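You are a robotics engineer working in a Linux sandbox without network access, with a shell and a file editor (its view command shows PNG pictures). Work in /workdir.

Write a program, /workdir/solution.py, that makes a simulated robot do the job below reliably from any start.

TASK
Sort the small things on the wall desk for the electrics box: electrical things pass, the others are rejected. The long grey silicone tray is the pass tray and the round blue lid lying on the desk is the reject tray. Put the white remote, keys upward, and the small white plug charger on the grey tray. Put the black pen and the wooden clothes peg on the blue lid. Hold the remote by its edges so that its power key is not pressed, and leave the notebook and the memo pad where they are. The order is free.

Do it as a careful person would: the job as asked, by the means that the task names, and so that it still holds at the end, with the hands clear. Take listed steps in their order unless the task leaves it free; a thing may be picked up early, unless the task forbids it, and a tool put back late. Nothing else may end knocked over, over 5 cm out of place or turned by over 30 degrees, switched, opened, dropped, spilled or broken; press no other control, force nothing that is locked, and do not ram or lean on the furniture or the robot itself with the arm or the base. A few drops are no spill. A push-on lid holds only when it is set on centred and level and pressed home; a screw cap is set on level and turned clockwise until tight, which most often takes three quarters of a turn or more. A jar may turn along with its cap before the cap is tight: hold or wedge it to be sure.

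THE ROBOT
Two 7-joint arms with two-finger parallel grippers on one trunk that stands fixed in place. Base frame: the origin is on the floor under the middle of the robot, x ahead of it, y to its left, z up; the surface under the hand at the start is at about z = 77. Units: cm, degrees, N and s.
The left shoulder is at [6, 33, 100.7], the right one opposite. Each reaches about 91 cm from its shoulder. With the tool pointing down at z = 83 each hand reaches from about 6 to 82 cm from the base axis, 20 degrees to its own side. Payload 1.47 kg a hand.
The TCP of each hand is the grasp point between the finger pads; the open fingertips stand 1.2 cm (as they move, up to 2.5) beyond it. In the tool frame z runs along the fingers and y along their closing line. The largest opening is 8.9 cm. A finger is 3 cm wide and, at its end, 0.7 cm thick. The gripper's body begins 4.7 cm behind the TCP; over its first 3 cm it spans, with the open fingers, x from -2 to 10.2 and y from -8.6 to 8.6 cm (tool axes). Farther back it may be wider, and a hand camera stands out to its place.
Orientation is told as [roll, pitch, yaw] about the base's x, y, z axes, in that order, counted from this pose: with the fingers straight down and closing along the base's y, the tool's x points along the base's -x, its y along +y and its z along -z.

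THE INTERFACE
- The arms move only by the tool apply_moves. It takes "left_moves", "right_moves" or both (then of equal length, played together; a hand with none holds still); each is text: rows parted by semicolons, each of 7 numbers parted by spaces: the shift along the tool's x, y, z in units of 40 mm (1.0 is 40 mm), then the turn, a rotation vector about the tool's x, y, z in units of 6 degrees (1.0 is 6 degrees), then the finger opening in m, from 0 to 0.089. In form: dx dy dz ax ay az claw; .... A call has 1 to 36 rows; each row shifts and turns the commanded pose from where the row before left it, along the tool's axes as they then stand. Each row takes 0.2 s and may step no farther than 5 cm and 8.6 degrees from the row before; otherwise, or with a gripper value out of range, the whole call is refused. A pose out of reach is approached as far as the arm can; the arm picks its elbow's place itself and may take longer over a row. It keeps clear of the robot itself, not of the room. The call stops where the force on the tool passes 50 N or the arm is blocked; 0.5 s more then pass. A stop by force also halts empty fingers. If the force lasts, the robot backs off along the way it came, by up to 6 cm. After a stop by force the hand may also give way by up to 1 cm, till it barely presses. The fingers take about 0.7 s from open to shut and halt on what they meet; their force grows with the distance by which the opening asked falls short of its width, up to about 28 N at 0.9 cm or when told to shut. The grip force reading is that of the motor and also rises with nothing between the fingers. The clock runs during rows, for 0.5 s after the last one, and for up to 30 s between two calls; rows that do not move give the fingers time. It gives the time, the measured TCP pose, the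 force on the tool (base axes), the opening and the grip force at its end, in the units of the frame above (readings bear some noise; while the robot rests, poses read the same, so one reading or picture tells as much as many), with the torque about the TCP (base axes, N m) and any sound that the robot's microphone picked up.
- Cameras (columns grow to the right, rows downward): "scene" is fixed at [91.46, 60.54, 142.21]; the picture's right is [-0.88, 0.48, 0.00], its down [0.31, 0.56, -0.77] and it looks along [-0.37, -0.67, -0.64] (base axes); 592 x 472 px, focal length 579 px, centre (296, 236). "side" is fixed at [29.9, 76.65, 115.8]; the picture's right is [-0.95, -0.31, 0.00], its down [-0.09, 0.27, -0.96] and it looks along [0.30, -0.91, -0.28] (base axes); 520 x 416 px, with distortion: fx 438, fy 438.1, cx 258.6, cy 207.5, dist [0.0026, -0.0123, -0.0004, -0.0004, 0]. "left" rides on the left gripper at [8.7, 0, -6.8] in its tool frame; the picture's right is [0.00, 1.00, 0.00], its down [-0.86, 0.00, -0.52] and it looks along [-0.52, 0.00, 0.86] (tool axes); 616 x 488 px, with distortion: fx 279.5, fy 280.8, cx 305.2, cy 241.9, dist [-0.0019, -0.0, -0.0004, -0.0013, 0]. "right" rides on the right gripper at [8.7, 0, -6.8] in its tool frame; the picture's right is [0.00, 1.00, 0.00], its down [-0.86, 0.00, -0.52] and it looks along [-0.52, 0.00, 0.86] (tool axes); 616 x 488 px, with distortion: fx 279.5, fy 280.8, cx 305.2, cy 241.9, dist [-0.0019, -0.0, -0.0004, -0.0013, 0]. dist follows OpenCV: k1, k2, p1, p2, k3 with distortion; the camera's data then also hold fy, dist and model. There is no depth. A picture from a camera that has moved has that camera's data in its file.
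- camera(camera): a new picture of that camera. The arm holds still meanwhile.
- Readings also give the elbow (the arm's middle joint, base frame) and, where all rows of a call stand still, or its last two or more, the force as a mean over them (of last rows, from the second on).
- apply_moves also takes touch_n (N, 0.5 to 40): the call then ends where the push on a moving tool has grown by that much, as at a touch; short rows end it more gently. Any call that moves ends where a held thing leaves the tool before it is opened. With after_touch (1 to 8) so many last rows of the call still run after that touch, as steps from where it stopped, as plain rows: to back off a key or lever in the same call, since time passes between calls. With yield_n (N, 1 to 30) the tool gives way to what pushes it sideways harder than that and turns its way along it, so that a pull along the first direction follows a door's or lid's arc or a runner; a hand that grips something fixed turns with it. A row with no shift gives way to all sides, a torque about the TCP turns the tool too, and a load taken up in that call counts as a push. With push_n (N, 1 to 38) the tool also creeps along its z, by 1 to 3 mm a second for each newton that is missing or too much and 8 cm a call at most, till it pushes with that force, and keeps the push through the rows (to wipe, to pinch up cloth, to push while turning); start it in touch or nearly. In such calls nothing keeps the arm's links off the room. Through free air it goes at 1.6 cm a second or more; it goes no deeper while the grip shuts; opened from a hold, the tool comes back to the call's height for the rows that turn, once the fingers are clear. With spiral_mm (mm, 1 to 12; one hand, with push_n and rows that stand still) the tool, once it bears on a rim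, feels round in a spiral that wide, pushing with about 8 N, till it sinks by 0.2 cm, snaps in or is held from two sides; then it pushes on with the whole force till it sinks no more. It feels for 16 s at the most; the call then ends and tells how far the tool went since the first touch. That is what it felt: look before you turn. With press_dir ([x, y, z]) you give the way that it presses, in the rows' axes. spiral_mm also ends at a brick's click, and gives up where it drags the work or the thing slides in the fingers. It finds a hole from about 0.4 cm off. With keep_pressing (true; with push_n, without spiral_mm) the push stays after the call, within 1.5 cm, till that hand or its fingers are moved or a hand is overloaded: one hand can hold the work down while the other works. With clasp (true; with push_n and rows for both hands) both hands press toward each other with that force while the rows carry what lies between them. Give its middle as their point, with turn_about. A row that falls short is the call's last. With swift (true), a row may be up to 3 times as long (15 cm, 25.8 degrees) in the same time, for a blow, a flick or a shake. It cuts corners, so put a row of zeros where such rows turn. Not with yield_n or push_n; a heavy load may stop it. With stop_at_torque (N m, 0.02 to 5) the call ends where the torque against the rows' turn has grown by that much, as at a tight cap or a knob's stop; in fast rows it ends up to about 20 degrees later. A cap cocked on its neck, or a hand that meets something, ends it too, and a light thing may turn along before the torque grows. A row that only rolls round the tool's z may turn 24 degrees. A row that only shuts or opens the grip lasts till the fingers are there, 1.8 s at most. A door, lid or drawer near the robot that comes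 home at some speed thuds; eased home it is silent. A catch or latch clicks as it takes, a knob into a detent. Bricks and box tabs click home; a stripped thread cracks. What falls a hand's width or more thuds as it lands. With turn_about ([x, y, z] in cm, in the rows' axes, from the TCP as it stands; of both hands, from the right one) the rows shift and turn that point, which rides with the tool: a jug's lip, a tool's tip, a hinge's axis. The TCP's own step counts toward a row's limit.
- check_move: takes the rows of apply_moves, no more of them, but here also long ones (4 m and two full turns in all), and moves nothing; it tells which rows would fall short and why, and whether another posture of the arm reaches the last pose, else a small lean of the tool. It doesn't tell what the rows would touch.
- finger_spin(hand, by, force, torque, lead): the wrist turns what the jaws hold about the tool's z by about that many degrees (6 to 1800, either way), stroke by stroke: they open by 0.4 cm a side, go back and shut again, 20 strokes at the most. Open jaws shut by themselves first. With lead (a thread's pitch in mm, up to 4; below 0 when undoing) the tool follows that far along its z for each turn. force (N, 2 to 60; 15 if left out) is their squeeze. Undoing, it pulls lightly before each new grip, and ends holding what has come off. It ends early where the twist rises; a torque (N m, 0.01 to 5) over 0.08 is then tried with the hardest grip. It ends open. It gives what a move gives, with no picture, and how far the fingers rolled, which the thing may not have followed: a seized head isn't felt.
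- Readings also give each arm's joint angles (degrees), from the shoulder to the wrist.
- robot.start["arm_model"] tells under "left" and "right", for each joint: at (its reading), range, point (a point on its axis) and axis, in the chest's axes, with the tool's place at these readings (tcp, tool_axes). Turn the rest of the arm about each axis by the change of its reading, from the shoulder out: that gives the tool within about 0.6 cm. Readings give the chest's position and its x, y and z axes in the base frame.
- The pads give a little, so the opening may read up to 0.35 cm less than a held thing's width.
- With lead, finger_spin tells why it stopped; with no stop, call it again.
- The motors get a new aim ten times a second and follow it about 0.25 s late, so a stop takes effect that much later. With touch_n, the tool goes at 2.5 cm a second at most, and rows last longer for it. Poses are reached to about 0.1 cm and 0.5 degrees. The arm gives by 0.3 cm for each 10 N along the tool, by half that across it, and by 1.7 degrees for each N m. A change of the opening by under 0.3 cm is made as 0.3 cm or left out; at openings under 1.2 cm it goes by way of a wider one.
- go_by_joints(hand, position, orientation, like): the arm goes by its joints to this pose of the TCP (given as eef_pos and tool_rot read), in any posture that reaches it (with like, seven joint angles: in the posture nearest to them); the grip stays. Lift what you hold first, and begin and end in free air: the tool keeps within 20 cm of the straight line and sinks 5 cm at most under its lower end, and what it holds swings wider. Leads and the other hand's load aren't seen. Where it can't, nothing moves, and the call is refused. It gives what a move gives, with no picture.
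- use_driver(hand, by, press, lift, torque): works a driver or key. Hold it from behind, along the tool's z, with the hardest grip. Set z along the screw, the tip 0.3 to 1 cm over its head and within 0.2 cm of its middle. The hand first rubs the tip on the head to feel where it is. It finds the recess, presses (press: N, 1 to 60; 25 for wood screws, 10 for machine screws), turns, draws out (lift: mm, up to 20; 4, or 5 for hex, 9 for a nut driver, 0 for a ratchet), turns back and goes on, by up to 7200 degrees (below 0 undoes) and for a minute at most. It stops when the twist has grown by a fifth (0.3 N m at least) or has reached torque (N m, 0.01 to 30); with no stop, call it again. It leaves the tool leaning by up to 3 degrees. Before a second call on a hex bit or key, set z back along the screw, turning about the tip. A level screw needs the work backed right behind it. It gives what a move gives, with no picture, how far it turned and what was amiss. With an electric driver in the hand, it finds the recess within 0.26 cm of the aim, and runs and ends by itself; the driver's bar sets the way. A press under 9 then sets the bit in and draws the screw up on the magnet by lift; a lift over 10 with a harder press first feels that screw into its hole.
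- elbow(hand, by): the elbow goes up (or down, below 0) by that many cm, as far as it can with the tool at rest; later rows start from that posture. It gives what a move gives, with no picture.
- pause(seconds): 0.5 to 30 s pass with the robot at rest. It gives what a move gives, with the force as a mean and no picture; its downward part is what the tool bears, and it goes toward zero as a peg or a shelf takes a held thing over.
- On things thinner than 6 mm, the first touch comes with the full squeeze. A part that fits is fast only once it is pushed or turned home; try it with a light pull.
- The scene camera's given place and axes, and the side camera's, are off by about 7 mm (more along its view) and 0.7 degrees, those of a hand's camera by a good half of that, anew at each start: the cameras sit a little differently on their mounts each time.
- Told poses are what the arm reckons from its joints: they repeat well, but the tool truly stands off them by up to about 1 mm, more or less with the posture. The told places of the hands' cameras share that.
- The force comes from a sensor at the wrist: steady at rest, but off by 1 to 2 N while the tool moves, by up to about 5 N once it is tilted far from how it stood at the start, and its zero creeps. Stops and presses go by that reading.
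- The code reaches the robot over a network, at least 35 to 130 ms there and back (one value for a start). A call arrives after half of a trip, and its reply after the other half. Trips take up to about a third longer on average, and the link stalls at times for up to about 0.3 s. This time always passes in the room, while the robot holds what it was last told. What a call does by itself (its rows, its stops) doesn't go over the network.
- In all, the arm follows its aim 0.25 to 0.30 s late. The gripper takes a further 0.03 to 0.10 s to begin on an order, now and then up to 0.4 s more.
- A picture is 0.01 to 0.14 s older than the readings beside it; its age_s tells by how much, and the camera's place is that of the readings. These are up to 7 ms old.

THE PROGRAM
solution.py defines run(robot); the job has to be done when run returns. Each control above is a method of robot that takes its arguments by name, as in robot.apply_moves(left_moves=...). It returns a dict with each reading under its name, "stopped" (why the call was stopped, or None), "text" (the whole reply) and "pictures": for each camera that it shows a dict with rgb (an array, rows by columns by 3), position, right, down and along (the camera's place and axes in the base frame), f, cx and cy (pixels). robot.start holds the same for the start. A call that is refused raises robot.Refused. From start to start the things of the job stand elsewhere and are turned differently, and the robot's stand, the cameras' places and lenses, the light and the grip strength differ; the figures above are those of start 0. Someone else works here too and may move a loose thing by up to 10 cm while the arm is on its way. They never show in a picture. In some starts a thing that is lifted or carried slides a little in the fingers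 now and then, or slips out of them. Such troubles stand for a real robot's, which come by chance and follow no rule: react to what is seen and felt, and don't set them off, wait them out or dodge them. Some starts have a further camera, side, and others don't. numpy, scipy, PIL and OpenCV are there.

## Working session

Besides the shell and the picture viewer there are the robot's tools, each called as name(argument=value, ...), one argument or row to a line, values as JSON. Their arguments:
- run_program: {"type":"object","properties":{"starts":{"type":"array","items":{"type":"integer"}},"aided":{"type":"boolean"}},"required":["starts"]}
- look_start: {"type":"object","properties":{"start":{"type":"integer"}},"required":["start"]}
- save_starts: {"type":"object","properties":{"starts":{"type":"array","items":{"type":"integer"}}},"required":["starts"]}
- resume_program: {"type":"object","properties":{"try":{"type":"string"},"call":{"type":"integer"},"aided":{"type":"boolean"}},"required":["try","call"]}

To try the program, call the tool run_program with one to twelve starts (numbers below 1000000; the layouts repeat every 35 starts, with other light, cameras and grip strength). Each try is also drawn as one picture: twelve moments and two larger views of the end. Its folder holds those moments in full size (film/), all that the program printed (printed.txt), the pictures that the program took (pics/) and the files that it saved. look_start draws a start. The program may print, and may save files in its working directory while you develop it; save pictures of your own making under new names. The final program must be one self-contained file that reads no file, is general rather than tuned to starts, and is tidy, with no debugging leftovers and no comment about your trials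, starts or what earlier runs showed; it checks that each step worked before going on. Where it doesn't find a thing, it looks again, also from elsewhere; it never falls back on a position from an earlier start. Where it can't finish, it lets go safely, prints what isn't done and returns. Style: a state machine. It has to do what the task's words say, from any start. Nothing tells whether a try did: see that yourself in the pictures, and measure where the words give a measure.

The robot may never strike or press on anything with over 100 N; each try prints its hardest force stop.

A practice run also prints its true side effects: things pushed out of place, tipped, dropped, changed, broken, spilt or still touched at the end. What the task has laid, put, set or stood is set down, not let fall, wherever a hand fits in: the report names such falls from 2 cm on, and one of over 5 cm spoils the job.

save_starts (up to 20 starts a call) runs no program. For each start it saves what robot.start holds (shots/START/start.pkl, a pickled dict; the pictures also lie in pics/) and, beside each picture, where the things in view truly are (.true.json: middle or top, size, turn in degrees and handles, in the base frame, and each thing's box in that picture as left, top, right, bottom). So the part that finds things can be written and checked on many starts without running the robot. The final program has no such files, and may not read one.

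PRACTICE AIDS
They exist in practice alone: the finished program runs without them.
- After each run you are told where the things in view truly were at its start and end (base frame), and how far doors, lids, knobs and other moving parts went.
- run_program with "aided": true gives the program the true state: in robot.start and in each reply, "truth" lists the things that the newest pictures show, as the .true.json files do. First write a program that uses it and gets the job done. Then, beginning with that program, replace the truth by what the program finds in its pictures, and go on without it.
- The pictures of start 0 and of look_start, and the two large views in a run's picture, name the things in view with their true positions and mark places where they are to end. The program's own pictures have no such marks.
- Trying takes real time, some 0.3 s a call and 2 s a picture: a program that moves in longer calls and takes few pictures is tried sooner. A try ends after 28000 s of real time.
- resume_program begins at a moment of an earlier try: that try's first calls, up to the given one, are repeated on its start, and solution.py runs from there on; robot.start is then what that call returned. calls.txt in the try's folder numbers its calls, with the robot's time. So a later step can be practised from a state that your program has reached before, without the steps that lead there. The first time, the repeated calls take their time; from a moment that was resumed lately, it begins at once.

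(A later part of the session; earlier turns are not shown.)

```bash
cd /workdir; wc -l src/*.py; cat build.sh; cat dev/fallback.py; cat src/a_model.py src/b_vision.py
```

```text
  337 src/a_model.py
  391 src/b_vision.py
  302 src/c_plan.py
  105 src/d_hand.py
  345 src/e_job.py
 1480 total
#!/bin/sh
cd /workdir/src
S="a_model.py b_vision.py c_plan.py d_hand.py e_job.py"
if [ "$1" = final ]; then cat $S > ../solution.py
elif [ "$1" = drops ]; then cat $S ../dev/spy.py ../dev/drops.py > ../solution.py
elif [ "$1" = resume ]; then (cat $S ../dev/spy.py ../dev/resume.py; echo "RESUMED='$2'") > ../solution.py
else cat $S ../dev/spy.py > ../solution.py; fi
cd /tmp && python -c "
import runpy;runpy.run_path('/workdir/solution.py')" && echo built

# dev only: ORIENT is made to fail a few times, and must then succeed on the later views alone
_orient=Sight.orient
def _late(s,views,fixed):
    k=1+int(np.nansum(views[0].logs[...,0]))%6
    _log('  orient',len(views)-2,'of',k)
    return len(views)-2>=k and _orient(s,views[2:],[])
Sight.orient=_late
"""Sort the small things on the wall desk onto the pass tray and the reject lid.

Things are found by fitting their outlines to camera pictures, grasps are chosen
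by a search over hand tilts against a model of the room, and a state machine
checks each step.  Lengths are in cm, angles in degrees, all in the base frame.
"""
import functools
import itertools
from collections import Counter
from dataclasses import dataclass, replace
from enum import Enum, auto

import cv2
import numpy as np
from scipy.spatial.transform import Rotation

# ---------------------------------------------------------------- the job

GOALS = {"pen": "lid", "peg": "lid", "remote": "tray", "charger": "tray"}
HANDS = ("left", "right")

DESK_Z = 77.0
DESK_DEPTH = 45.0
SHELF_Z = 131.0
SHELF_DEPTH = 24.0


@dataclass(frozen=True)
class Looks:
    """Colours are logarithmic: brightness, blue less red, green less both."""
    tint: tuple               # its colour less that of the desk
    leeway: tuple             # how far that may be off
    contrast: tuple           # weights by which it stands out from its ground by 1 or more
    needs: tuple              # least clearness of its outline, its faintest side and its marks
    hints: tuple              # the same of its outline and its marks, where it is expected
    marks: tuple = ()         # x, z and y of a spot, and the y on each side where it is not
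    glossy: bool = False      # a highlight may cover half its width
    hue: float = 0.0          # weight by which it stands out from bluer and redder grounds alike
    skin: float = 0.0         # its colour may show no deeper than that within its outline


@dataclass(frozen=True)
class Shape:
    """A flat-lying thing as a block with rounded corners."""
    length: float
    width: float
    height: float
    looks: Looks = None
    corner: float = 0.1
    bevel: float = 0.0        # how far its rounded edges lie below its top
    floor: float = 0.0        # height of the inner floor, if it has a rim
    rim: float = 0.0          # width of that rim
    prongs: float = 0.0       # length of what stands out ahead of the block


KEY = tuple((x, 2.1, y, -1.6, 1.6) for x in (-0.9, -0.1) for y in (-0.4, 0.4))
NOTCH = tuple((x, 0.9, y, -0.58, 0.58) for x in (-3.0, -2.5, -2.0) for y in (-0.17, 0.17))
PRONGS = tuple((x, 1.2, side * y, side * 0.3, side * 1.5)
               for x in (2.8, 3.2, 3.6) for y in (0.78, 0.9, 1.02) for side in (-1, 1))

BLUE = Looks((-0.2, 1.25, -0.12), (0.5, 0.4, 0.1), (0, 2, 0), (0.55, 0.2, 0), (0.4, 0))
SILICONE = Looks((0.25, 0.33, 0.02), (0.4, 0.15, 0.05), (0, 5.5, 0), (0.57, -1, 0), (0.4, 0))
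COVER = Looks((0.45, 0.2, 0.05), (0.45, 0.12, 0.05), (1.7, 4, 9), (0.58, 0, 0), (0.4, 0))
PAPER = Looks((0.62, 0.13, 0.06), (0.4, 0.09, 0.04), (8, 0, 5), (0.68, 0.25, 0), (0.6, 0))
KEYED = Looks((0.65, 0.3, 0.02), (0.5, 0.14, 0.04), (4, 2, -1.3), (0.68, 0.1, 0.55), (0.5, 0.5),
              KEY)
PRONGED = Looks((0.6, 0.31, 0.02), (0.45, 0.13, 0.04), (3, 1.5, -1), (0.8, 0.55, 0.08), (0.52, 0),
                PRONGS)
BLACK = Looks((-0.9, 0.28, 0), (0.7, 0.25, 0.08), (-1.6, 0, 0), (0.74, 0.4, 0), (0.55, 0),
              glossy=True, hue=4.0)
WOOD = Looks((0.17, -0.12, 0.07), (0.5, 0.17, 0.05), (0.3, -3, 14), (0.6, 0.2, 0.3), (0.45, 0.2),
             NOTCH, skin=0.2)

SHAPES = {
    "lid": Shape(14.5, 14.5, 0.9, BLUE, corner=7.25, bevel=0.1),
    "tray": Shape(29.6, 14.0, 1.2, SILICONE, floor=0.6, rim=0.9),
    "notebook": Shape(27.0, 19.0, 1.2, COVER),
    "memo": Shape(12.5, 9.0, 0.8, PAPER),
    "remote": Shape(15.0, 4.8, 1.9, KEYED, corner=0.7, bevel=0.25),
    "charger": Shape(4.5, 3.6, 2.4, PRONGED, corner=0.5, bevel=0.25, prongs=1.7),
    "pen": Shape(12.8, 1.0, 1.0, BLACK, bevel=0.35),
    "peg": Shape(7.2, 1.45, 1.0, WOOD),
}
TUMBLED = {
    "charger": [Shape(4.5, 2.4, 3.6, replace(PRONGED, needs=(0.8, 0.6, 0)), 0.3, 0.4, prongs=1.7)],
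    "peg": [Shape(7.2, 1.0, 1.3, replace(WOOD, needs=(0.72, 0.45, 0), hints=(0.5, 0), marks=()))],
}
SUPPORTS = ("lid", "tray", "notebook", "memo")
TUB = Shape(14.4, 14.4, 13.5, corner=7.2)

# ---------------------------------------------------------------- geometry

FINGERS_DOWN = np.diag([1.0, -1.0, -1.0])
READING_ZERO = np.diag([-1.0, 1.0, -1.0])
UP = np.array([0.0, 0.0, 1.0])


def heading(yaw):
    """The level unit vector (x, y) for a yaw."""
    yaw = np.radians(yaw)
    return np.stack([np.cos(yaw), np.sin(yaw)], -1)


def bearing(vector):
    return np.degrees(np.arctan2(vector[..., 1], vector[..., 0]))


def wrap(angle, period=360.0):
    return (angle + period / 2) % period - period / 2


def turned(points, yaw):
    """Points (x, y) turned about the vertical."""
    return points[..., :1] * heading(yaw) + points[..., 1:2] * heading(yaw + 90)


def with_z(points, z):
    z = np.broadcast_to(z, points.shape[:-1])
    return np.concatenate([points, z[..., None]], -1)


def grid(*values):
    """All combinations of the given values, one a row."""
    return np.stack(np.meshgrid(*values, indexing="ij"), -1).reshape(-1, len(values)).astype(float)


def span(limit, step):
    """Values from -limit to limit."""
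    count = int(round(limit / step))
    return np.arange(-count, count + 1) * step


def tool_axes(poses):
    """The tool's axes as columns.  A pose is x, y, z, yaw, pitch, roll: the yaw
    points to the hand's camera, and a pitch swings the fingers that way."""
    poses = np.asarray(poses, float)
    angles = (poses[..., [3, 5, 4]] * [1, 1, -1]).reshape(-1, 3)
    axes = Rotation.from_euler("ZXY", angles, degrees=True).as_matrix() @ FINGERS_DOWN
    return axes.reshape(poses.shape[:-1] + (3, 3))


def carried(points, poses):
    """Tool-frame points in the base frame, for one pose or many."""
    return points @ np.swapaxes(tool_axes(poses), -1, -2) + poses[..., None, :3]


def shifted(poses, shift):
    poses = np.array(poses, float)
    poses[..., :3] += shift
    return poses


def backed(poses, distance):
    """The pose drawn back along the fingers."""
    return shifted(poses, -distance * tool_axes(poses)[..., 2])


@dataclass(frozen=True)
class Thing:
    """Where a thing lies: its middle, its underside and the way its head points."""
    name: str
    shape: Shape
    xy: np.ndarray
    z: float
    yaw: float
    error: float              # how far from there it may be

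    @property
    def top(self):
        return self.z + self.shape.height

    @property
    def seat(self):
        """The height at which other things rest on it."""
        return self.z + (self.shape.floor or self.shape.height)

    def local(self, points):
        return turned(points[..., :2] - self.xy, -self.yaw)

    def distance(self, points):
        """Level distance of points from the outline, negative inside."""
        shape = self.shape
        half = np.array([shape.length + shape.prongs, shape.width]) / 2 - shape.corner
        beyond = np.abs(self.local(points) - [shape.prongs / 2, 0]) - half
        return (np.linalg.norm(np.maximum(beyond, 0), axis=-1)
                + np.minimum(beyond.max(-1), 0) - shape.corner)

    def footprint(self):
        return self.xy + turned(footprint(self.shape), self.yaw)


def footprint(shape):
    """Points over a thing's underside, in its own frame."""
    ends = -shape.length / 2, shape.length / 2 + shape.prongs
    return grid(np.linspace(*ends, 2 + int(shape.length)), np.linspace(-0.5, 0.5, 3) * shape.width)


@dataclass(frozen=True)
class Wall:
    """The line where the desk meets the wall; the yaw points into the wall."""
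    yaw: float
    offset: float

    def distance(self, points):
        return self.offset - points[..., :2] @ heading(self.yaw)


class Room:
    """What is known of the desk and the things on it."""

    def __init__(self):
        self.wall = None
        self.things = {}
        self.fallen = set()

    def others(self, name):
        return [thing for thing in self.things.values() if thing.name != name]

    def support(self, name, xy):
        """The height on which the named thing rests at that place."""
        below = SUPPORTS[:SUPPORTS.index(name)] if name in SUPPORTS else SUPPORTS
        height = np.full(xy.shape[:-1], DESK_Z)
        if name == "memo" or name in GOALS:
            for thing in self.others(name):
                if thing.name in below:
                    height = np.maximum(height, np.where(thing.distance(xy) < 0, thing.seat, 0))
        return height

    def clearance(self, points, radii=0.0, ignore=None):
        """For each set of balls, the least level distance to anything as high as they."""
        radii = np.broadcast_to(radii, points.shape[:-1])
        low = points[..., 2] - radii
        to_wall = self.wall.distance(points)
        room = to_wall - np.where(points[..., 2] + radii > SHELF_Z, SHELF_DEPTH, 0)
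        room[low < DESK_Z] = -1.0
        for thing in self.others(ignore):
            near = low < thing.top
            gap = thing.distance(points[near])
            if thing.shape.rim:
                over_floor = low[near] > thing.z + thing.shape.floor
                gap = np.where(over_floor, np.maximum(gap, -gap - thing.shape.rim), gap)
            room[near] = np.minimum(room[near], gap)
        return (room - radii).min(-1)


# ---------------------------------------------------------------- the hand

WIDE_OPEN = 8.9
FINGER_HALF = 1.5
LINK = 5.5                    # the links on which the fingers swing
WRIST_BACK, WRIST_ASIDE, WRIST_RADIUS = 24.7, 7.6, 8.0
ARM_LENGTH = 64.85            # from the shoulder to the wrist, stretched
WRIST_LIMIT = 160.0
CAMERA_PLACE = np.array([8.7, 0.0, -6.8])
CAMERA_AIM = np.array([-0.52, 0.0, 0.854])
REST = np.array([22.0, 0.0, 5.0])     # from its shoulder to where an idle hand waits
REST_RADIUS = 12.0                    # the room that it takes up there


def link_angle(gap):
    return np.arcsin((gap / 2 - 0.9) / LINK)


def finger_reach(gap):
    """How far the fingertips stand beyond the tool's point at an opening."""
    return 1.2 + LINK * (np.cos(link_angle(gap)) - np.cos(link_angle(WIDE_OPEN)))


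def finger_points(gap):
    """Points on both fingers, in the tool frame."""
    across = np.linspace(-FINGER_HALF, FINGER_HALF, 5)
    profile = [(0, 0), (0.7, 0), (0, -0.8), (0.75, -0.8), (0, -1.7), (1.35, -1.7), (1.4, -3.2)]
    return np.array([(x, side * (gap / 2 + y), finger_reach(gap) + z)
                     for x in across for side in (-1, 1) for y, z in profile])


def body_points(gap):
    """The corners of the knuckles, the housing, the camera and the flange."""
    swing = link_angle(gap) + np.radians(23)
    knuckle = 4.07 + 5.2 * np.sin(swing), -9.9 + 5.2 * np.cos(swing)
    quarter = [(0.8, *knuckle), (1.5, gap / 2 + 2.0, finger_reach(gap) - 5.0), (2.0, 0, -4.7),
               (2.0, 4.6, -4.7), (1.8, 5.3, -6.0), (2.4, 5.2, -10.0), (3.0, 4.6, -15.0),
               (1.2, 5.5, -17.5), (2.7, 2.7, -22.0), (2.7, 2.7, -29.0), (3.8, 0, -29.0)]
    half = [(-5.6, 1.8, -8.2), (-5.6, 1.8, -13.0), (10.3, 1.6, -6.3), (11.0, 1.6, -9.5),
            (7.2, 1.6, -7.0)]
    half += [(side * x, y, z) for x, y, z in quarter for side in (-1, 1)]
    return np.array([(x, side * y, z) for x, y, z in half for side in (-1, 1)])


class Arm:
    """What one arm can reach, and the room that its hand takes up."""

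    def __init__(self, name, start):
        model = start["arm_model"][name]
        self.name = name
        self.shoulder = (np.array(start["chest position"])
                         + np.array(model["point"][0]) @ np.array(start["chest axes"]))
        self.neighbour = self.shoulder * [1, -1, 1] + REST + [3, 0, -4]
        self.wrist_sign = -np.sign(np.dot(model["axis"][6], model["tool_axes"][2]))

    def wrist(self, poses):
        """Where the wrist stands when it is as near to the shoulder as it can be."""
        along = tool_axes(poses)[..., 2]
        hub = poses[..., :3] - WRIST_BACK * along
        aside = self.shoulder - hub
        aside -= along * np.sum(aside * along, -1, keepdims=True)
        return hub + WRIST_ASIDE * aside / np.linalg.norm(aside, axis=-1, keepdims=True)

    def slack(self, poses):
        """How much farther the arm could stretch at these poses."""
        return ARM_LENGTH - np.linalg.norm(self.wrist(poses) - self.shoulder, axis=-1)

    def twist(self, poses):
        """How far the hand is turned from the middle of its wrist's range."""
        return poses[..., 3] - bearing(poses[..., :3] - self.shoulder)

    def unwound(self, poses, near=0.0):
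        """The same poses, with the yaw counted so that the twist is nearest to `near`."""
        poses = np.array(poses, float)
        poses[..., 3] -= 360 * np.round((self.twist(poses) - near) / 360)
        return poses

    def clearance(self, room, poses, gap, ignore=None):
        """The least room between the hand and the desk, its things or the idle hand."""
        least = room.clearance(carried(finger_points(gap), poses), 0.0, ignore)
        for points, radius in ((carried(body_points(gap), poses), 0.3),
                               (self.wrist(poses)[..., None, :], WRIST_RADIUS)):
            away = points - self.neighbour
            away = np.maximum(np.linalg.norm(away[..., :2], axis=-1) - REST_RADIUS, -away[..., 2])
            least = np.min([least, room.clearance(points, radius), away.min(-1) - radius], 0)
        return least

    def strain(self, poses):
        """A cost for poses near the arm's limits; infinite beyond them."""
        slack, twist = self.slack(poses), np.abs(self.twist(poses))
        cost = 0.5 * np.maximum(3.0 - slack, 0) ** 2 + 0.02 * np.maximum(twist - 90, 0)
        return np.where((slack > 0.3) & (twist < WRIST_LIMIT), cost, np.inf)


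# ---------------------------------------------------------------- seeing

COLOUR_AXES = np.float32([[1 / 3, 1 / 3, 1 / 3], [-1, 0, 1], [-0.5, 1, -0.5]])
MOUNT_SHIFTS = grid(span(1.2, 0.1), span(1.2, 0.1), span(2.2, 0.2))
HOUSING_SLOPE = 0.72          # from there down a hand's camera sees its own housing
SIDE_PROBES = 8
COARSEST = 0.4                # the largest pixel on the desk that is of any use
< truncated lines 371-460 >
...         edge = np.linspace(start, end, 7)[1:-1] - (MOUNT_SHIFTS @ view.axes)[:, None]
            one, other = (pick(view.logs, *np.moveaxis(view.pixels(edge) + step, -1, 0))
                          for step in (across, -across))
            change = np.linalg.norm((one - other) * [3, 1.2, 1.4], axis=-1)
            self.evidence += average(np.tanh(change))


@dataclass(frozen=True)
class Sighting:
    thing: Thing
    outline: float            # how clear the part of its outline is that shows
    faintest: float           # the same for its least clear side
    marks: float
    shown: float              # the share of its outline that shows
    whole: bool               # some of each side shows

    @property
    def merit(self):
        return self.outline + 0.3 * self.faintest + 0.5 * self.marks + 0.2 * self.shown

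    @property
    def clear(self):
        """Whether all that shows of its outline is as it should be."""
        outline, faintest, _ = self.thing.shape.looks.needs
        return self.outline > outline and self.faintest > faintest

    @property
    def sure(self):
        return self.merit > 1.23 and self.marks >= 2 * self.thing.shape.looks.needs[2]

    def convinces(self, expected):
        """Less is asked of a thing that is seen where it was expected."""
        looks = self.thing.shape.looks
        if expected:
            outline, marks = looks.hints
            return self.shown > 0.55 and self.outline > outline and self.marks >= marks
        return self.clear and self.whole and self.shown > 0.7 and self.marks >= looks.needs[2]


class Finder:
    """Fits one shape to one view.  A place is x, y, z and yaw."""

    def __init__(self, view, room, name, shape):
        self.view, self.room, self.name, self.shape = view, room, name, shape
        self.reach = float(np.clip(0.25 * shape.width, 0.55, 1.4))
        self.round = 2 * shape.corner >= shape.width
        self.turn = 0.0 if self.round else np.degrees(2 / np.hypot(shape.length, shape.width))
        self.outline = self.rim()
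        looks, off = shape.looks, np.zeros_like(view.logs)
        if view.desk_colour is not None:
            off = view.logs - np.float32(view.desk_colour + looks.tint)
        likeness = 1 / (1 + (0.5 * np.sum((off / np.float32(looks.leeway)) ** 2, -1)) ** 2)
        contrast = view.logs @ np.float32(looks.contrast) - looks.hue * np.abs(off[..., 1])
        self.image = np.dstack([contrast, likeness, view.logs[..., 0],
                                np.where(view.glare, np.float32(np.nan), contrast)])

    def sample(self, places, points):
        """Contrast, likeness, brightness and contrast out of glare at points of the
        shape, for each place."""
        lens = self.view.lens @ self.view.axes
        along = heading(places[:, 3])
        columns = [along @ lens[:, :2].T, along @ [lens[:, 1], -lens[:, 0]],
                   np.broadcast_to(lens[:, 2], (len(places), 3)),
                   (places[:, :3] - self.view.position) @ lens.T]
        matrices = np.stack(columns, -1).swapaxes(0, 1).astype(np.float32)
        u, v, w = matrices @ np.vstack([points.T, np.ones(len(points))]).astype(np.float32)
        w = np.maximum(w, 0.5)
        return pick(self.image, u / w, v / w)

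    def rim(self):
        """Points round the shape's outline, side by side, and the way out at each."""
        half = np.array([self.shape.length, self.shape.width]) / 2
        along = np.linspace(-1, 1, 2 * SIDE_PROBES + 1)[1::2]
        box = half * np.vstack([turned(grid([1], along), yaw) for yaw in (0, 90, 180, 270)])
        core = np.clip(box, self.shape.corner - half, half - self.shape.corner)
        outward = (box - core) / np.linalg.norm(box - core, axis=1, keepdims=True)
        return core + self.shape.corner * outward, outward

    def steps(self, places, reach, strictness):
        """How clearly the shape's edge shows at each point of its outline, from -1 to 1.
        With strictness, an edge counts only as far as the colour within is right."""
        shape, (edge, outward) = self.shape, self.outline
        top, outside = shape.height - shape.bevel, edge + reach * outward
        rings = [with_z(outside, top), with_z(outside, shape.bevel)]
        for inset in filter(None, (min(reach, 0.28 * shape.width), shape.looks.skin)):
            core = np.array([shape.length, shape.width]) / 2 - inset
            rings.append(with_z(np.clip(edge - inset * outward, -core, core), top))
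        if shape.looks.glossy:
            rings.append(rings[2] * [1, -1, 1])
        high, low, *insides = np.split(self.sample(places, np.vstack(rings)), len(rings), axis=1)
        camera = turned(self.view.position[:2] - places[:, :2], -places[:, 3])
        facing = camera @ outward.T > np.sum(edge * outward, 1)
        ground = np.where(facing, low[..., 3], high[..., 3])
        return np.max([np.tanh(inside[..., 0] - ground) * (1 - strictness * (1 - inside[..., 1]))
                       for inside in insides], 0)

    def marks(self, places):
        """How clearly the shape's marks show, from 0 to 1, at each place."""
        points = [(x, y, z) for x, z, *across in self.shape.looks.marks for y in across]
        if not points:
            return np.zeros(len(places))
        values = self.sample(places, np.array(points))[..., 2].reshape(len(places), -1, 3)
        return average(np.tanh(np.abs(values[..., 0] - np.median(values, -1)) / 0.3), 0.05)

    def seeds(self, xy):
        """The most promising places on a coarse grid, apart from each other."""
        if not len(xy):
            return []
        count = 1 if self.round else int(180 / (1.3 * self.reach * self.turn))
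        points = np.repeat(with_z(xy, self.room.support(self.name, xy)), count, 0)
        places = np.column_stack([points, np.tile(np.arange(count) * 180 / count, len(xy))])
        scores = [average(self.steps(part, self.reach, 1.0), 0.3)
                  for part in np.array_split(places, len(places) // 4000 + 1)]
        seeds = []
        for place in places[np.argsort(-np.concatenate(scores))[:600]]:
            if len(seeds) < 10 and all(np.linalg.norm(place[:2] - seed[:2]) > 2.5 * self.reach
                                       or abs(wrap(place[3] - seed[3], 180)) > 40
                                       for seed in seeds):
                seeds.append(place)
        return seeds

    def fit(self, place):
        """The sighting at the best place near this one."""
        grain = self.view.grain(place[:2])
        moves = grid(span(1, 0.5), span(1, 0.5), [0], np.unique(self.turn * span(1, 0.5)))
        for step in self.reach * 0.6 ** np.arange(7):
            places = place + step * moves
            steps = self.steps(places, max(step, 2 * grain, 0.2), 0.3)
            place = places[average(steps, 0.55).argmax()]
            place[2] = self.room.support(self.name, place[:2])
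        both = place + [[0, 0, 0, 0], [0, 0, 0, 180]]
        marks = self.marks(both)
        place = both[marks.argmax()]
        sides = self.steps(place[None], max(2.5 * grain, 0.35), 0.6).reshape(4, -1)
        counts, sums = np.isfinite(sides).sum(1), np.nansum(sides, 1)
        shown = max(counts.sum(), 1) / sides.size
        faintest = np.min(sums / np.maximum(counts, 1), where=counts > 2, initial=1.0)
        error = 3 * grain + 4 * (1 - shown) ** 2
        return Sighting(Thing(self.name, self.shape, place[:2], place[2], place[3], error),
                        sums.sum() / sides.size / shown, faintest, marks.max(), shown,
                        counts.min() > 2)


def wall_steps(view, lines, pivot, reach):
    """How clearly the brown desk gives way to the grey wall at points along each of
    the lines (yaw, offset), and the grain there."""
    inward, along = heading(lines[:, :1]), heading(lines[:, :1] + 90)
    xy = lines[:, 1:, None] * inward + (along @ pivot + span(50, 2.5))[..., None] * along
    grain = view.grain(xy)
    reach = np.clip(2.5 * grain, reach, 2.0)[..., None]
    desk, foot, wall = (view.colours(with_z(xy + beyond * inward, DESK_Z))[..., 1]
                        for beyond in (-reach, reach, reach + 3))
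    steps = np.tanh((np.minimum(foot, wall) - desk) / 0.25)
    return np.where(grain < 1.0, np.maximum(steps, -0.2), np.nan), grain


def find_tub(view, room):
    """The tall white tub, by the blue band round its foot, or None."""
    xy = view.desk_points(room.wall, 1.0)
    xy = xy[room.things["lid"].distance(xy) > 0]
    if not len(xy):
        return None
    around = heading(bearing(view.position[:2] - xy)[:, None] + span(50, 10))
    desk, band, low, high = (view.colours(with_z(xy[:, None] + radius * around, DESK_Z + z))[..., 1]
                             for radius, z in ((7.4, 0), (6.2, 1.5), (6.4, 4.2), (6.6, 8)))
    scores = average(np.tanh(np.minimum((band - np.fmax(low, high)) / 0.3, (low - desk) / 0.1)))
    if scores.max() < 0.42:
        return None
    middle = xy[scores > scores.max() - 0.05].mean(0)
    return Thing("tub", TUB, middle, DESK_Z, 0.0, 4 * view.grain(middle))


def corners(thing):
    """Points whose hull holds a thing."""
    shape = thing.shape
    if 2 * shape.corner >= shape.width:
        outline = thing.xy + shape.corner * heading(np.arange(0, 360, 20))
    else:
        outline = thing.footprint()
    return np.vstack([with_z(outline, thing.z), with_z(outline, thing.top)])


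class Sight:
    """Keeps the room up to date from the cameras' pictures."""

    def __init__(self, room):
        self.room = room
        self.samples = {name: np.empty((0, 5)) for name in HANDS}
        self.pivot = self.lines = self.line_evidence = None

    def orient(self, views, fixed_views):
        """Finds the lid, and in the hands' views the wall behind it.  Tells whether it has."""
        lids = []
        for view in views + fixed_views:
            finder = Finder(view, self.room, "lid", SHAPES["lid"])
            fits = [finder.fit(place) for place in finder.seeds(view.desk_points(None, 1.8))]
            lids += [fit.thing for fit in fits if fit.outline > 0.8 and fit.shown > 0.55]
        if not lids:
            return False
        lid = min(lids, key=lambda thing: thing.error)
        lines = grid(bearing(lid.xy) + span(90, 2), np.arange(6, DESK_DEPTH - 8))
        lines[:, 1] += heading(lines[:, 0]) @ lid.xy
        evidence = sum(np.nansum(wall_steps(view, lines, lid.xy, 1.5)[0], 1) for view in views)
        if evidence.max() < 10:
            return False
        self.room.things["lid"] = lid
        self.room.wall = Wall(*lines[evidence.argmax()])
        self.pivot = lid.xy
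        self.lines = grid(self.room.wall.yaw + span(4, 0.2),
                          self.room.wall.distance(lid.xy) + span(3, 0.1))
        self.lines[:, 1] += heading(self.lines[:, 0]) @ lid.xy
        self.line_evidence = np.zeros(len(self.lines))
        return True

    def take_bearings(self, camera, view):
        """Refines the wall and the tub, and samples the desk's colour."""
        room = self.room
        steps, grain = wall_steps(view, self.lines, self.pivot, 0.25)
        seen = np.isfinite(steps).mean(0) > 0.9
        self.line_evidence += np.nansum((steps / grain ** 2)[:, seen], 1)
        if self.line_evidence.any():
            room.wall = Wall(*self.lines[self.line_evidence.argmax()])
        tub = find_tub(view, room)
        if tub:
            self.accept(tub)
        if "tub" in room.things:
            view.hide(corners(room.things["tub"]))
        xy = view.desk_points(room.wall, 2.0)
        if len(xy):
            samples = np.hstack([xy, view.colours(with_z(xy, DESK_Z))])
            self.samples[camera] = np.vstack([self.samples[camera], samples])

    def desk_colour(self, camera):
        """The colour of the bare desk in a camera's pictures, or None."""
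        samples = self.samples[camera]
        for thing in self.room.things.values():
            samples = samples[thing.distance(samples) > 1.5]
        return np.nanmedian(samples[:, 2:], 0) if len(samples) > 20 else None

    def study(self, camera, view, names, sought):
        """Tells which of the named things a view shows.  Those that are sought, or
        gone from their place, are looked for all over it."""
        self.take_bearings(camera, view)
        seen = set()
        for name in names:
            view.desk_colour = self.desk_colour(camera)
            shapes = [SHAPES[name]] + (TUMBLED.get(name, []) if name in self.room.fallen else [])
            found = [pair for shape in shapes
                     for pair in self.candidates(view, name, shape, name in sought)]
            if found:
                self.accept(max(found, key=lambda pair: pair[0])[1])
                seen.add(name)
        return seen

    def accept(self, thing):
        known = self.room.things.get(thing.name)
        if (known is None or thing.error < max(1.3 * known.error, 0.45)
                or np.linalg.norm(thing.xy - known.xy) > 1.5 * (thing.error + known.error)):
            self.room.things[thing.name] = thing

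    def candidates(self, view, name, shape, sought):
        """Where a thing of this shape may lie, each with its merit."""
        finder, known = Finder(view, self.room, name, shape), self.room.things.get(name)
        fits, search = [], sought
        if known and known.error < 2 and view.grain(known.xy) < FINE_ENOUGH:
            fit = finder.fit(np.array([*known.xy, known.z, known.yaw]))
            if fit.shown > 0.25:
                fits.append(fit)
                search = not fit.clear or (search and not fit.convinces(True))
        if search:
            xy = view.desk_points(self.room.wall, 1.3 * finder.reach)
            fits += [finder.fit(place) for place in finder.seeds(xy[view.grain(xy) < FINE_ENOUGH])]
        for fit in fits:
            off = np.linalg.norm(fit.thing.xy - known.xy) if known else np.inf
            expected = known is not None and off < known.error + 1.0 and known.error < 2
            within = known is None or off < FARTHEST_MOVE + 2 * known.error
            if within and fit.convinces(expected) and self.plausible(fit, off):
                yield fit.merit + 0.15 * expected, fit.thing

    def plausible(self, fit, off):
        """Rules out the desk's edge, and the parts, edges and shadows of other things."""
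        thing = fit.thing
        if self.room.wall.distance(thing.xy) > DESK_DEPTH - 1.2:
            return False
        axis = thing.xy + span(0.45, 0.09)[:, None] * thing.shape.length * heading(thing.yaw)
        for other in self.room.others(thing.name):
            if other.name not in SUPPORTS and thing.name in GOALS and other.distance(thing.xy) < 0:
                return False
            edge = other.shape.rim / 2
            beside = np.abs(other.distance(axis) + edge) < edge + 0.8 + min(other.error, 1.0)
            if thing.shape.width < 2 and off > 1.5 and beside.mean() > 0.65 and not fit.sure:
                return False
        return True
```

```bash
cd /workdir; cat src/c_plan.py src/d_hand.py
```

```text
# ---------------------------------------------------------------- planning

HOVER = 6.0                   # how far back from a grasp the hand stops to look
TIP_CLEAR = 0.1               # fingertips above the support while they shut
LEAST_ROOM = 0.15
SAG = 1.0                     # how far a carried thing may slide down in the fingers
TRUNK_ROOM = 36.0             # the hand keeps that far from the robot's middle
PAD_POINTS = grid(np.linspace(-FINGER_HALF, FINGER_HALF, 16), -np.arange(0.05, 3.0, 0.1))


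@dataclass(frozen=True)
class Grip:
    """A way to take a thing between the fingers."""
    margins: tuple            # opening beyond the thing to come down with, the roomiest first
    shifts: tuple             # (place along the thing, cost)
    rolls: tuple = (0, -5, 5, -10, 10)
    by_ends: bool = False
    cost: float = 0.0
    pitches: tuple = tuple(range(-35, 60, 5))
    skews: tuple = (0,)       # how far the fingers may stand askew to its sides
    shorts: tuple = (0,)      # and how far short of its middle
    shut: float = 0.0         # the opening asked of the fingers while they hold it
    rise: float = 2.0         # how high it is carried over what lies flat

    def width(self, shape):
        return shape.length + shape.prongs if self.by_ends else shape.width


GRIPS = {
    "pen": [Grip((1.8, 1.0), ((0, 0), (-1.2, 1.5), (1.2, 1.5), (-2.4, 5), (2.4, 5)))],
    "peg": [Grip((1.8, 1.0), ((0.8, 0), (0, 0.5), (1.8, 0.7), (-1.2, 2.0)),
                 rolls=(0, -5, 5, -10, 10, -15, 15)),
            Grip((1.7,), ((0, 0),), rolls=(0,), by_ends=True, cost=3.5, shut=6.2)],
    # Should the remote slip out, the fingers must stay clear of its power key.
    "remote": [Grip((2.0, 0.9), ((0, 0), (-1.0, 3), (1.0, 3)), rolls=(0,), shut=3.8, rise=3.0)],
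    "charger": [Grip((2.4, 1.1), ((0, 0), (-0.8, 1.5), (0.8, 1.5)))],
}
STRETCHED = dict(rolls=(0,), pitches=(30, 40, 45, 50, 55, 60), skews=range(-40, 41, 5),
                 shorts=np.arange(8) * 0.3)
HAULS = {                     # enough to slide a thing that can't be lifted where it lies
    "charger": [Grip((4.6,), ((0, 0),), **STRETCHED),
                Grip((2.7,), ((0.6, 0),), by_ends=True, **STRETCHED)],
}


@dataclass(frozen=True)
class Grasp:
    arm: Arm
    thing: Thing
    grip: Grip
    pose: np.ndarray
    opening: float
    sink: float               # how far a rolled hand comes down as it shuts
    footing: float            # the height on which the fingertips come down
    cost: float

    def moved_to(self, spots):
        """The hand's poses that put the held thing at spots (x, y, z, yaw)."""
        turn = spots[..., 3] - self.thing.yaw
        poses = np.broadcast_to(self.pose, spots.shape[:-1] + (6,)).copy()
        poses[..., :2] = spots[..., :2] + turned(self.pose[:2] - self.thing.xy, turn)
        poses[..., 2] += spots[..., 2] - self.thing.z - self.sink
        poses[..., 3] += turn
        return self.arm.unwound(poses)

    def held(self, points):
        """Points of the thing as it lay, in the tool frame."""
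        return (points + self.sink * UP - self.pose[:3]) @ tool_axes(self.pose)

    def thing_at(self, pose, error):
        """The held thing, with the hand at that pose."""
        foot = carried(self.held(np.append(self.thing.xy, self.thing.z)[None]), pose)[0]
        return replace(self.thing, xy=foot[:2], z=foot[2], error=error,
                       yaw=self.thing.yaw + pose[3] - self.pose[3])


def crowding(clearance, wanted):
    """A cost for having less room than wanted; infinite for too little."""
    lack = np.maximum(1 - clearance / wanted, 0)
    return np.where(clearance > LEAST_ROOM, 6.0 * lack ** 2, np.inf)


@functools.lru_cache(maxsize=None)
def stance(width, height, opening, pitch, roll):
    """For a tilt of the hand at yaw 0: the tool's point from the middle of the
    gripped patch's foot, the sink, and the smaller of the two pads' patches."""
    pose = np.array([0, 0, 0, 0, pitch, roll], float)
    lowest = [carried(finger_points(gap), pose)[:, 2].min() for gap in (opening, width)]
    level = TIP_CLEAR - min(lowest)
    sink = max(lowest[1] - lowest[0], 0.0)
    patches, middles = [], []
    for side in (-1, 1):
        pad = np.insert(PAD_POINTS + [0, finger_reach(width)], 1, side * width / 2, axis=1)
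        pad = carried(pad, pose)
        weight = np.clip((0.9 * height - (pad[:, 2] + level - sink)) / 0.1, 1e-9, 1)
        patches.append(0.02 * weight.sum())
        middles.append(weight @ pad[:, :2] / weight.sum())
    return np.append(-np.mean(middles, 0), level), sink, min(patches)


def footings(room, thing):
    """Heights on which the fingertips may come down round a thing, each with the thing
    as it then lies and a cost: its own, and the tops of what it lies by or leans on."""
    yield thing.z, thing, 0.0
    for other in room.others(thing.name):
        gap = other.distance(thing.footprint()).min()
        if other.name in SUPPORTS and other.top > thing.z + 0.1 and gap < 2.0:
            leans = gap < -0.3 and other.seat > thing.z + 0.1
            yield other.top, replace(thing, z=other.seat) if leans else thing, 4.0


def hand_poses(thing, grip, opening, footing):
    """Rows of a pose, its sink and its cost, for each way to apply a grip."""
    width, rows = grip.width(thing.shape), []
    for pitch, roll in itertools.product(grip.pitches, grip.rolls):
        offset, sink, patch = stance(width, round(thing.top - footing, 1), opening, pitch, roll)
        if patch < 0.06:
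            continue
        tilt = grip.cost + (pitch / 25) ** 2 + (roll / 9) ** 2 + 0.1 / patch
        for flip, skew, short, (shift, cost) in itertools.product((0, 180), grip.skews, grip.shorts,
                                                                  grip.shifts):
            yaw = thing.yaw + 90 * grip.by_ends + flip + skew
            xy = thing.xy + shift * heading(thing.yaw) + turned(offset - [short, 0, 0], yaw)
            cost += tilt + (abs(skew) / 12 + 1.5 * short) ** 2
            rows.append((*xy, footing + offset[2], yaw, pitch, roll, sink, cost))
    return np.array(rows).reshape(-1, 8)


def grasps(room, arm, thing, grips):
    """Every feasible grasp of a thing by one arm."""
    found = []
    for (footing, lying, extra), grip in itertools.product(footings(room, thing), grips):
        for rank, margin in enumerate(grip.margins):
            width = grip.width(thing.shape)
            opening = min(width + margin, WIDE_OPEN)
            rows = hand_poses(lying, grip, opening, footing)
            if not len(rows):
                continue
            poses = arm.unwound(rows[:, :6])
            costs = rows[:, 7] + extra + rank
            costs += np.maximum(arm.strain(poses), arm.strain(shifted(poses, 3 * UP)))
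            keep = np.isfinite(costs)
            poses, sinks, costs = poses[keep], rows[keep, 6], costs[keep]
            if not len(poses):
                continue
            coming = [arm.clearance(room, backed(poses, back), opening, thing.name)
                      for back in (0, 0.7, 2.5, HOVER)]
            holding = arm.clearance(room, shifted(poses, -np.outer(sinks, UP)), width, thing.name)
            missing = room.wall.distance(carried(finger_points(grip.shut), poses)).min(-1)
            costs += crowding(np.min([*coming, holding, missing], 0), 0.9)
            found += [Grasp(arm, lying, grip, pose, opening, sink, footing, cost)
                      for pose, sink, cost in zip(poses, sinks, costs) if np.isfinite(cost)]
    return found


def underside(shape, spots):
    """A shape's footprint at each of several spots (x, y, yaw)."""
    return spots[:, None, :2] + turned(footprint(shape), spots[:, None, -1])


def tray_spots(room, thing):
    """Free places (x, y, z, yaw) for a thing on its tray, and a cost for each."""
    tray = room.things[GOALS[thing.name]]
    yaws = np.arange(0, 360, 10.0)
    if tray.name == "lid":
        across = {"pen": (0, -1.5, 1.5), "peg": (-3.4, 3.4)}[thing.name]
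        local = grid((0, -0.8, 0.8) if thing.name == "peg" else (0,), across, yaws)
        spots = np.column_stack([tray.xy + turned(local, local[:, 2]), local[:, 2]])
        costs = 0.3 * np.abs(local[:, 0]) + 2.0 * (np.abs(local[:, 1]) - abs(across[0]))
    else:
        inward = tray.yaw + 180 * (abs(wrap(tray.yaw - room.wall.yaw)) > 90)
        local = grid(span(10.5, 1.5), span(1.5, 1.5), yaws)
        spots = np.column_stack([tray.xy + turned(local, inward), inward + local[:, 2]])
        along = {"remote": -3.0, "charger": 9.0}[thing.name]
        inside = -tray.distance(underside(thing.shape, spots)).max(-1) - tray.shape.rim
        costs = (0.25 * np.abs(local[:, 0] - along) + 0.4 * np.abs(local[:, 1])
                 + np.where(room.wall.distance(spots) < DESK_DEPTH - 6, 0, np.inf)
                 + crowding(inside - 0.4, 2.5))
    outline = underside(thing.shape, spots)
    gaps = [other.distance(outline).min(-1) for other in (*room.others(thing.name), room.wall)
            if other is not tray]
    costs += crowding(np.min(gaps, 0) - 0.3, 2.0)
    keep = np.isfinite(costs)
    return np.insert(spots[keep], 2, tray.seat, axis=1), costs[keep]


def desk_spots(room, thing, arm):
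    """Places to which a thing can be slid over the desk toward an arm, and their costs."""
    moves = grid((9.0, 6.5, 4.0), span(75, 15))
    ways = moves[:, :1] * heading(bearing(arm.shoulder[:2] - thing.xy) + moves[:, 1])
    spots = np.column_stack([thing.xy + ways, np.tile([thing.z, thing.yaw], (len(ways), 1))])
    swept = np.hstack([thing.footprint() + share * ways[:, None] for share in (0.5, 1.0)])
    costs = 9.0 - moves[:, 0] * np.cos(np.radians(moves[:, 1]))
    costs += crowding(room.clearance(with_z(swept, thing.z + 0.1), 0.0, thing.name), 3.0)
    keep = np.isfinite(costs) & (room.wall.distance(spots) < DESK_DEPTH - 5)
    return spots[keep], costs[keep]


def best_spot(room, grasp, spots, costs):
    """The cheapest of the spots for a held thing, with its cost; None if it can't reach any."""
    if not len(spots):
        return None, np.inf
    arm, poses = grasp.arm, grasp.moved_to(spots)
    costs = costs + np.maximum(arm.strain(poses), arm.strain(shifted(poses, 3 * UP)))
    costs += np.abs(poses[:, 3] - grasp.pose[3]) / 150
    order = np.argsort(costs)[:120]
    poses = shifted(poses[order], (0.05 + grasp.sink) * UP)
    room_left = np.min([arm.clearance(room, backed(poses, back), grasp.opening, grasp.thing.name)
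                        for back in (0, 2.5, HOVER)], 0)
    costs = costs[order] + crowding(room_left, 1.2)
    return spots[order[costs.argmin()]] if np.isfinite(costs.min()) else None, costs.min()


def best_transfer(room, candidates, spots, costs):
    """The grasp and the spot that are cheapest together, or two Nones."""
    best, least = (None, None), np.inf
    for grasp in sorted(candidates, key=lambda grasp: grasp.cost):
        if grasp.cost + costs.min(initial=np.inf) >= least:
            break
        spot, cost = best_spot(room, grasp, spots, costs)
        if grasp.cost + cost < least:
            best, least = (grasp, spot), grasp.cost + cost
    return best


def between(start, end, step):
    """Poses from after `start` up to `end`, in steps short enough for one row."""
    change = end - start
    count = max(np.linalg.norm(change[:3]) / step, np.abs(change[3:]).sum() / (2.7 * step), 1)
    return np.linspace(start, end, int(np.ceil(count - 1e-6)) + 1)[1:]


def trace(start, stops, step):
    return np.concatenate([between(a, b, step) for a, b in zip([start, *stops], stops)])


def route(room, arm, start, end, gap, floor, grasp=None):
    """Stops of a free way between two poses whose middle part keeps the tool's point at
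    `floor` or higher, or None.  With a grasp, its thing rides along, low over the desk."""
    ignore = grasp.thing.name if grasp else None
    load = grasp.held(with_z(grasp.thing.footprint(), grasp.thing.z - SAG)) if grasp else None

    def margins(poses):
        """How far each pose is within each of the limits."""
        limits = [arm.clearance(room, poses, gap, ignore) - 2.0, arm.slack(poses) - 0.8,
                  np.linalg.norm(poses[:, :2], axis=1) - TRUNK_ROOM, 185 - np.abs(arm.twist(poses))]
        if grasp:
            limits += [room.clearance(carried(load, poses), 0.0, ignore) - 1.5,
                       DESK_DEPTH - 8 - room.wall.distance(poses)]
        return np.array(limits)

    def drawn_in(pose, height, pull):
        inward = heading(bearing(arm.shoulder - pose[:3])) - heading(room.wall.yaw)
        inward *= pull / np.linalg.norm(inward)
        return shifted(pose, [*inward, height - pose[2]])

    allowed = np.minimum(margins(np.array([start, end])).min(1) - 0.1, 0)
    ways = []
    for lift, first, last in itertools.product((0, 1, 2, 5, 10, 16), *[(0, 3, 8, 16)] * 2):
        level = floor + lift
        for heights in {(level, level), (max(level, start[2]), max(level, end[2]))}:
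            out, back = drawn_in(start, heights[0], first), drawn_in(end, heights[1], last)
            dip = max(start[2] - out[2], 0) + max(end[2] - back[2], 0)
            cost = (4 if grasp else 1) * lift + first + last + dip
            ways.append((cost, [out, back, end]))
            ways.append((cost + 6, [out, np.append(out[:3], end[3:]), back, end]))
            ways.append((cost + 6, [out, np.append(back[:3], start[3:]), back, end]))
    for _, stops in sorted(ways, key=lambda way: way[0]):
        if (margins(trace(start, stops, 1.5)).min(1) >= allowed).all():
            return stops
    return None


def lookouts(room, arm, xy, distance):
    """Poses from which a hand's camera sees a point on the desk from that far, with costs."""
    angles = grid(np.arange(-180, 180, 15), np.arange(0, 61, 10), (0,))
    poses = np.column_stack([np.zeros((len(angles), 3)), angles])
    axes = tool_axes(poses)
    aim = axes @ (CAMERA_AIM + [0.15, 0, 0])
    aim /= np.linalg.norm(aim, axis=1, keepdims=True)
    poses[:, :3] = np.append(xy, DESK_Z) - distance * aim - axes @ CAMERA_PLACE
    poses = arm.unwound(poses)
    costs = arm.strain(poses) + crowding(arm.clearance(room, poses, WIDE_OPEN) - 2.0, 3.0)
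    costs += 12 * (1 + aim[:, 2]) + np.abs(arm.twist(poses)) / 60
    keep = (np.isfinite(costs) & (poses[:, 2] > DESK_Z + 9)
            & (np.linalg.norm(poses[:, :2], axis=1) > TRUNK_ROOM))
    return zip(poses[keep], costs[keep])


def readiness(arm):
    """A pose over the middle of the desk at which the upper arm can stand upright."""
    yaw = -25.0 * np.sign(arm.shoulder[1])
    return np.array([*(arm.shoulder[:2] + 48 * heading(yaw)), arm.shoulder[2], yaw, 0, 0])


def parking(room, arm):
    """A pose in front of the arm's shoulder, out of the other arm's way."""
    outward = np.sign(arm.shoulder[1]) * np.array([8.0, 3.0, -2.0])
    poses = shifted(np.zeros((3, 6)), arm.shoulder + REST + grid((0,), outward, (0,)))
    return poses[np.argmax(np.minimum(arm.clearance(room, poses, WIDE_OPEN), 4.0))]


# ---------------------------------------------------------------- the robot

ROW_SHIFT, ROW_TURN, MOST_ROWS = 4.0, 6.0, 36
MOST_WINDING = 60.0


class Trouble(Exception):
    """A step did not go as planned."""


class Hand:
    """Drives one arm and keeps its latest readings."""

    def __init__(self, robot, name):
        self.robot = robot
        self.name = name
        self.arm = Arm(name, robot.start)
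        self.mount = Mount()
        self.readings = robot.start
        self.opening = WIDE_OPEN
        self.gripping = False

    def read(self, what):
        return np.array(self.readings[f"{self.name}_{what}"], float)

    @property
    def gap(self):
        return float(self.read("finger_gap"))

    @property
    def holds(self):
        return self.gripping and self.gap > self.opening + 0.45

    @property
    def pose(self):
        axes = Rotation.from_euler("xyz", self.read("tool_rot"), degrees=True).as_matrix()
        turn = Rotation.from_matrix(axes @ READING_ZERO @ FINGERS_DOWN)
        yaw, roll, pitch = turn.as_euler("ZXY", degrees=True)
        twist = self.arm.wrist_sign * self.read("joint angles")[6]
        return self.arm.unwound([*self.read("eef_pos"), yaw, -pitch, roll], twist)

    @property
    def wound(self):
        """Whether the upper arm is twisted, which leads to a joint's end or a low elbow."""
        return abs(self.read("joint angles")[2]) > MOST_WINDING

    def is_at(self, pose, distance, angle):
        miss = self.pose - pose
        return np.linalg.norm(miss[:3]) < distance and np.abs(wrap(miss[3:])).max() < angle

    def view(self, reply=None):
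        """What the hand's camera shows, in a reply or in a new picture."""
        reply = reply or self.robot.camera(camera=self.name)
        return self.mount.view(reply["pictures"][self.name], self.pose, self.gap)

    def rows(self, poses):
        poses = np.vstack([self.pose, poses])
        axes = tool_axes(poses)
        inverse = np.swapaxes(axes[:-1], 1, 2)
        shifts = (inverse @ np.diff(poses[:, :3], axis=0)[..., None])[..., 0]
        turns = Rotation.from_matrix(inverse @ axes[1:]).as_rotvec(degrees=True)
        rows = np.column_stack([shifts / ROW_SHIFT, turns / ROW_TURN])
        return "; ".join(" ".join(f"{value:.5f}" for value in (*row, self.opening / 100))
                         for row in rows)

    def follow(self, poses, **options):
        """Goes through the poses, one a row.  Tells why it was stopped, if it was."""
        for first in range(0, len(poses), MOST_ROWS):
            moves = {f"{self.name}_moves": self.rows(poses[first:first + MOST_ROWS])}
            self.readings = self.robot.apply_moves(**moves, **options)
            if self.readings["stopped"]:
                return self.readings["stopped"]
        return None

    def go(self, stops, step=3.0):
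        """Goes through the stops and makes sure that it has arrived."""
        for way in (stops, stops[-1:]):
            poses = trace(self.pose, way, step)
            stopped = self.follow(np.vstack([poses, poses[-1]]))
            if stopped:
                raise Trouble(f"the {self.name} hand was {stopped.split(';')[0]}")
            if self.is_at(stops[-1], 0.35, 2.0):
                return
        raise Trouble(f"the {self.name} hand fell short of its aim")

    def unwind(self):
        """Stands the upper arm upright, then turns the shoulder round under it."""
        self.readings = self.robot.elbow(hand=self.name, by=30)
        if self.wound:
            first, _, third, *rest = self.read("joint angles").tolist()
            self.readings = self.robot.go_by_joints(
                hand=self.name, position=self.read("eef_pos").tolist(),
                orientation=self.read("tool_rot").tolist(), like=[wrap(first + third), 0, 0, *rest])

    def feel(self, quick, depth, force):
        """Goes to a pose, then creeps down from it.  Tells whether it touched something."""
        poses = np.vstack([between(self.pose, quick, 0.5),
                           between(quick, shifted(quick, -depth * UP), 0.08)])
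        return bool(self.follow(poses, touch_n=force))

    def set_fingers(self, opening, gripping, rise=0.0):
        self.opening, self.gripping = opening, gripping
        self.follow(np.linspace(self.pose, shifted(self.pose, rise * UP), 4)[[1, 2, 3, 3]])
```

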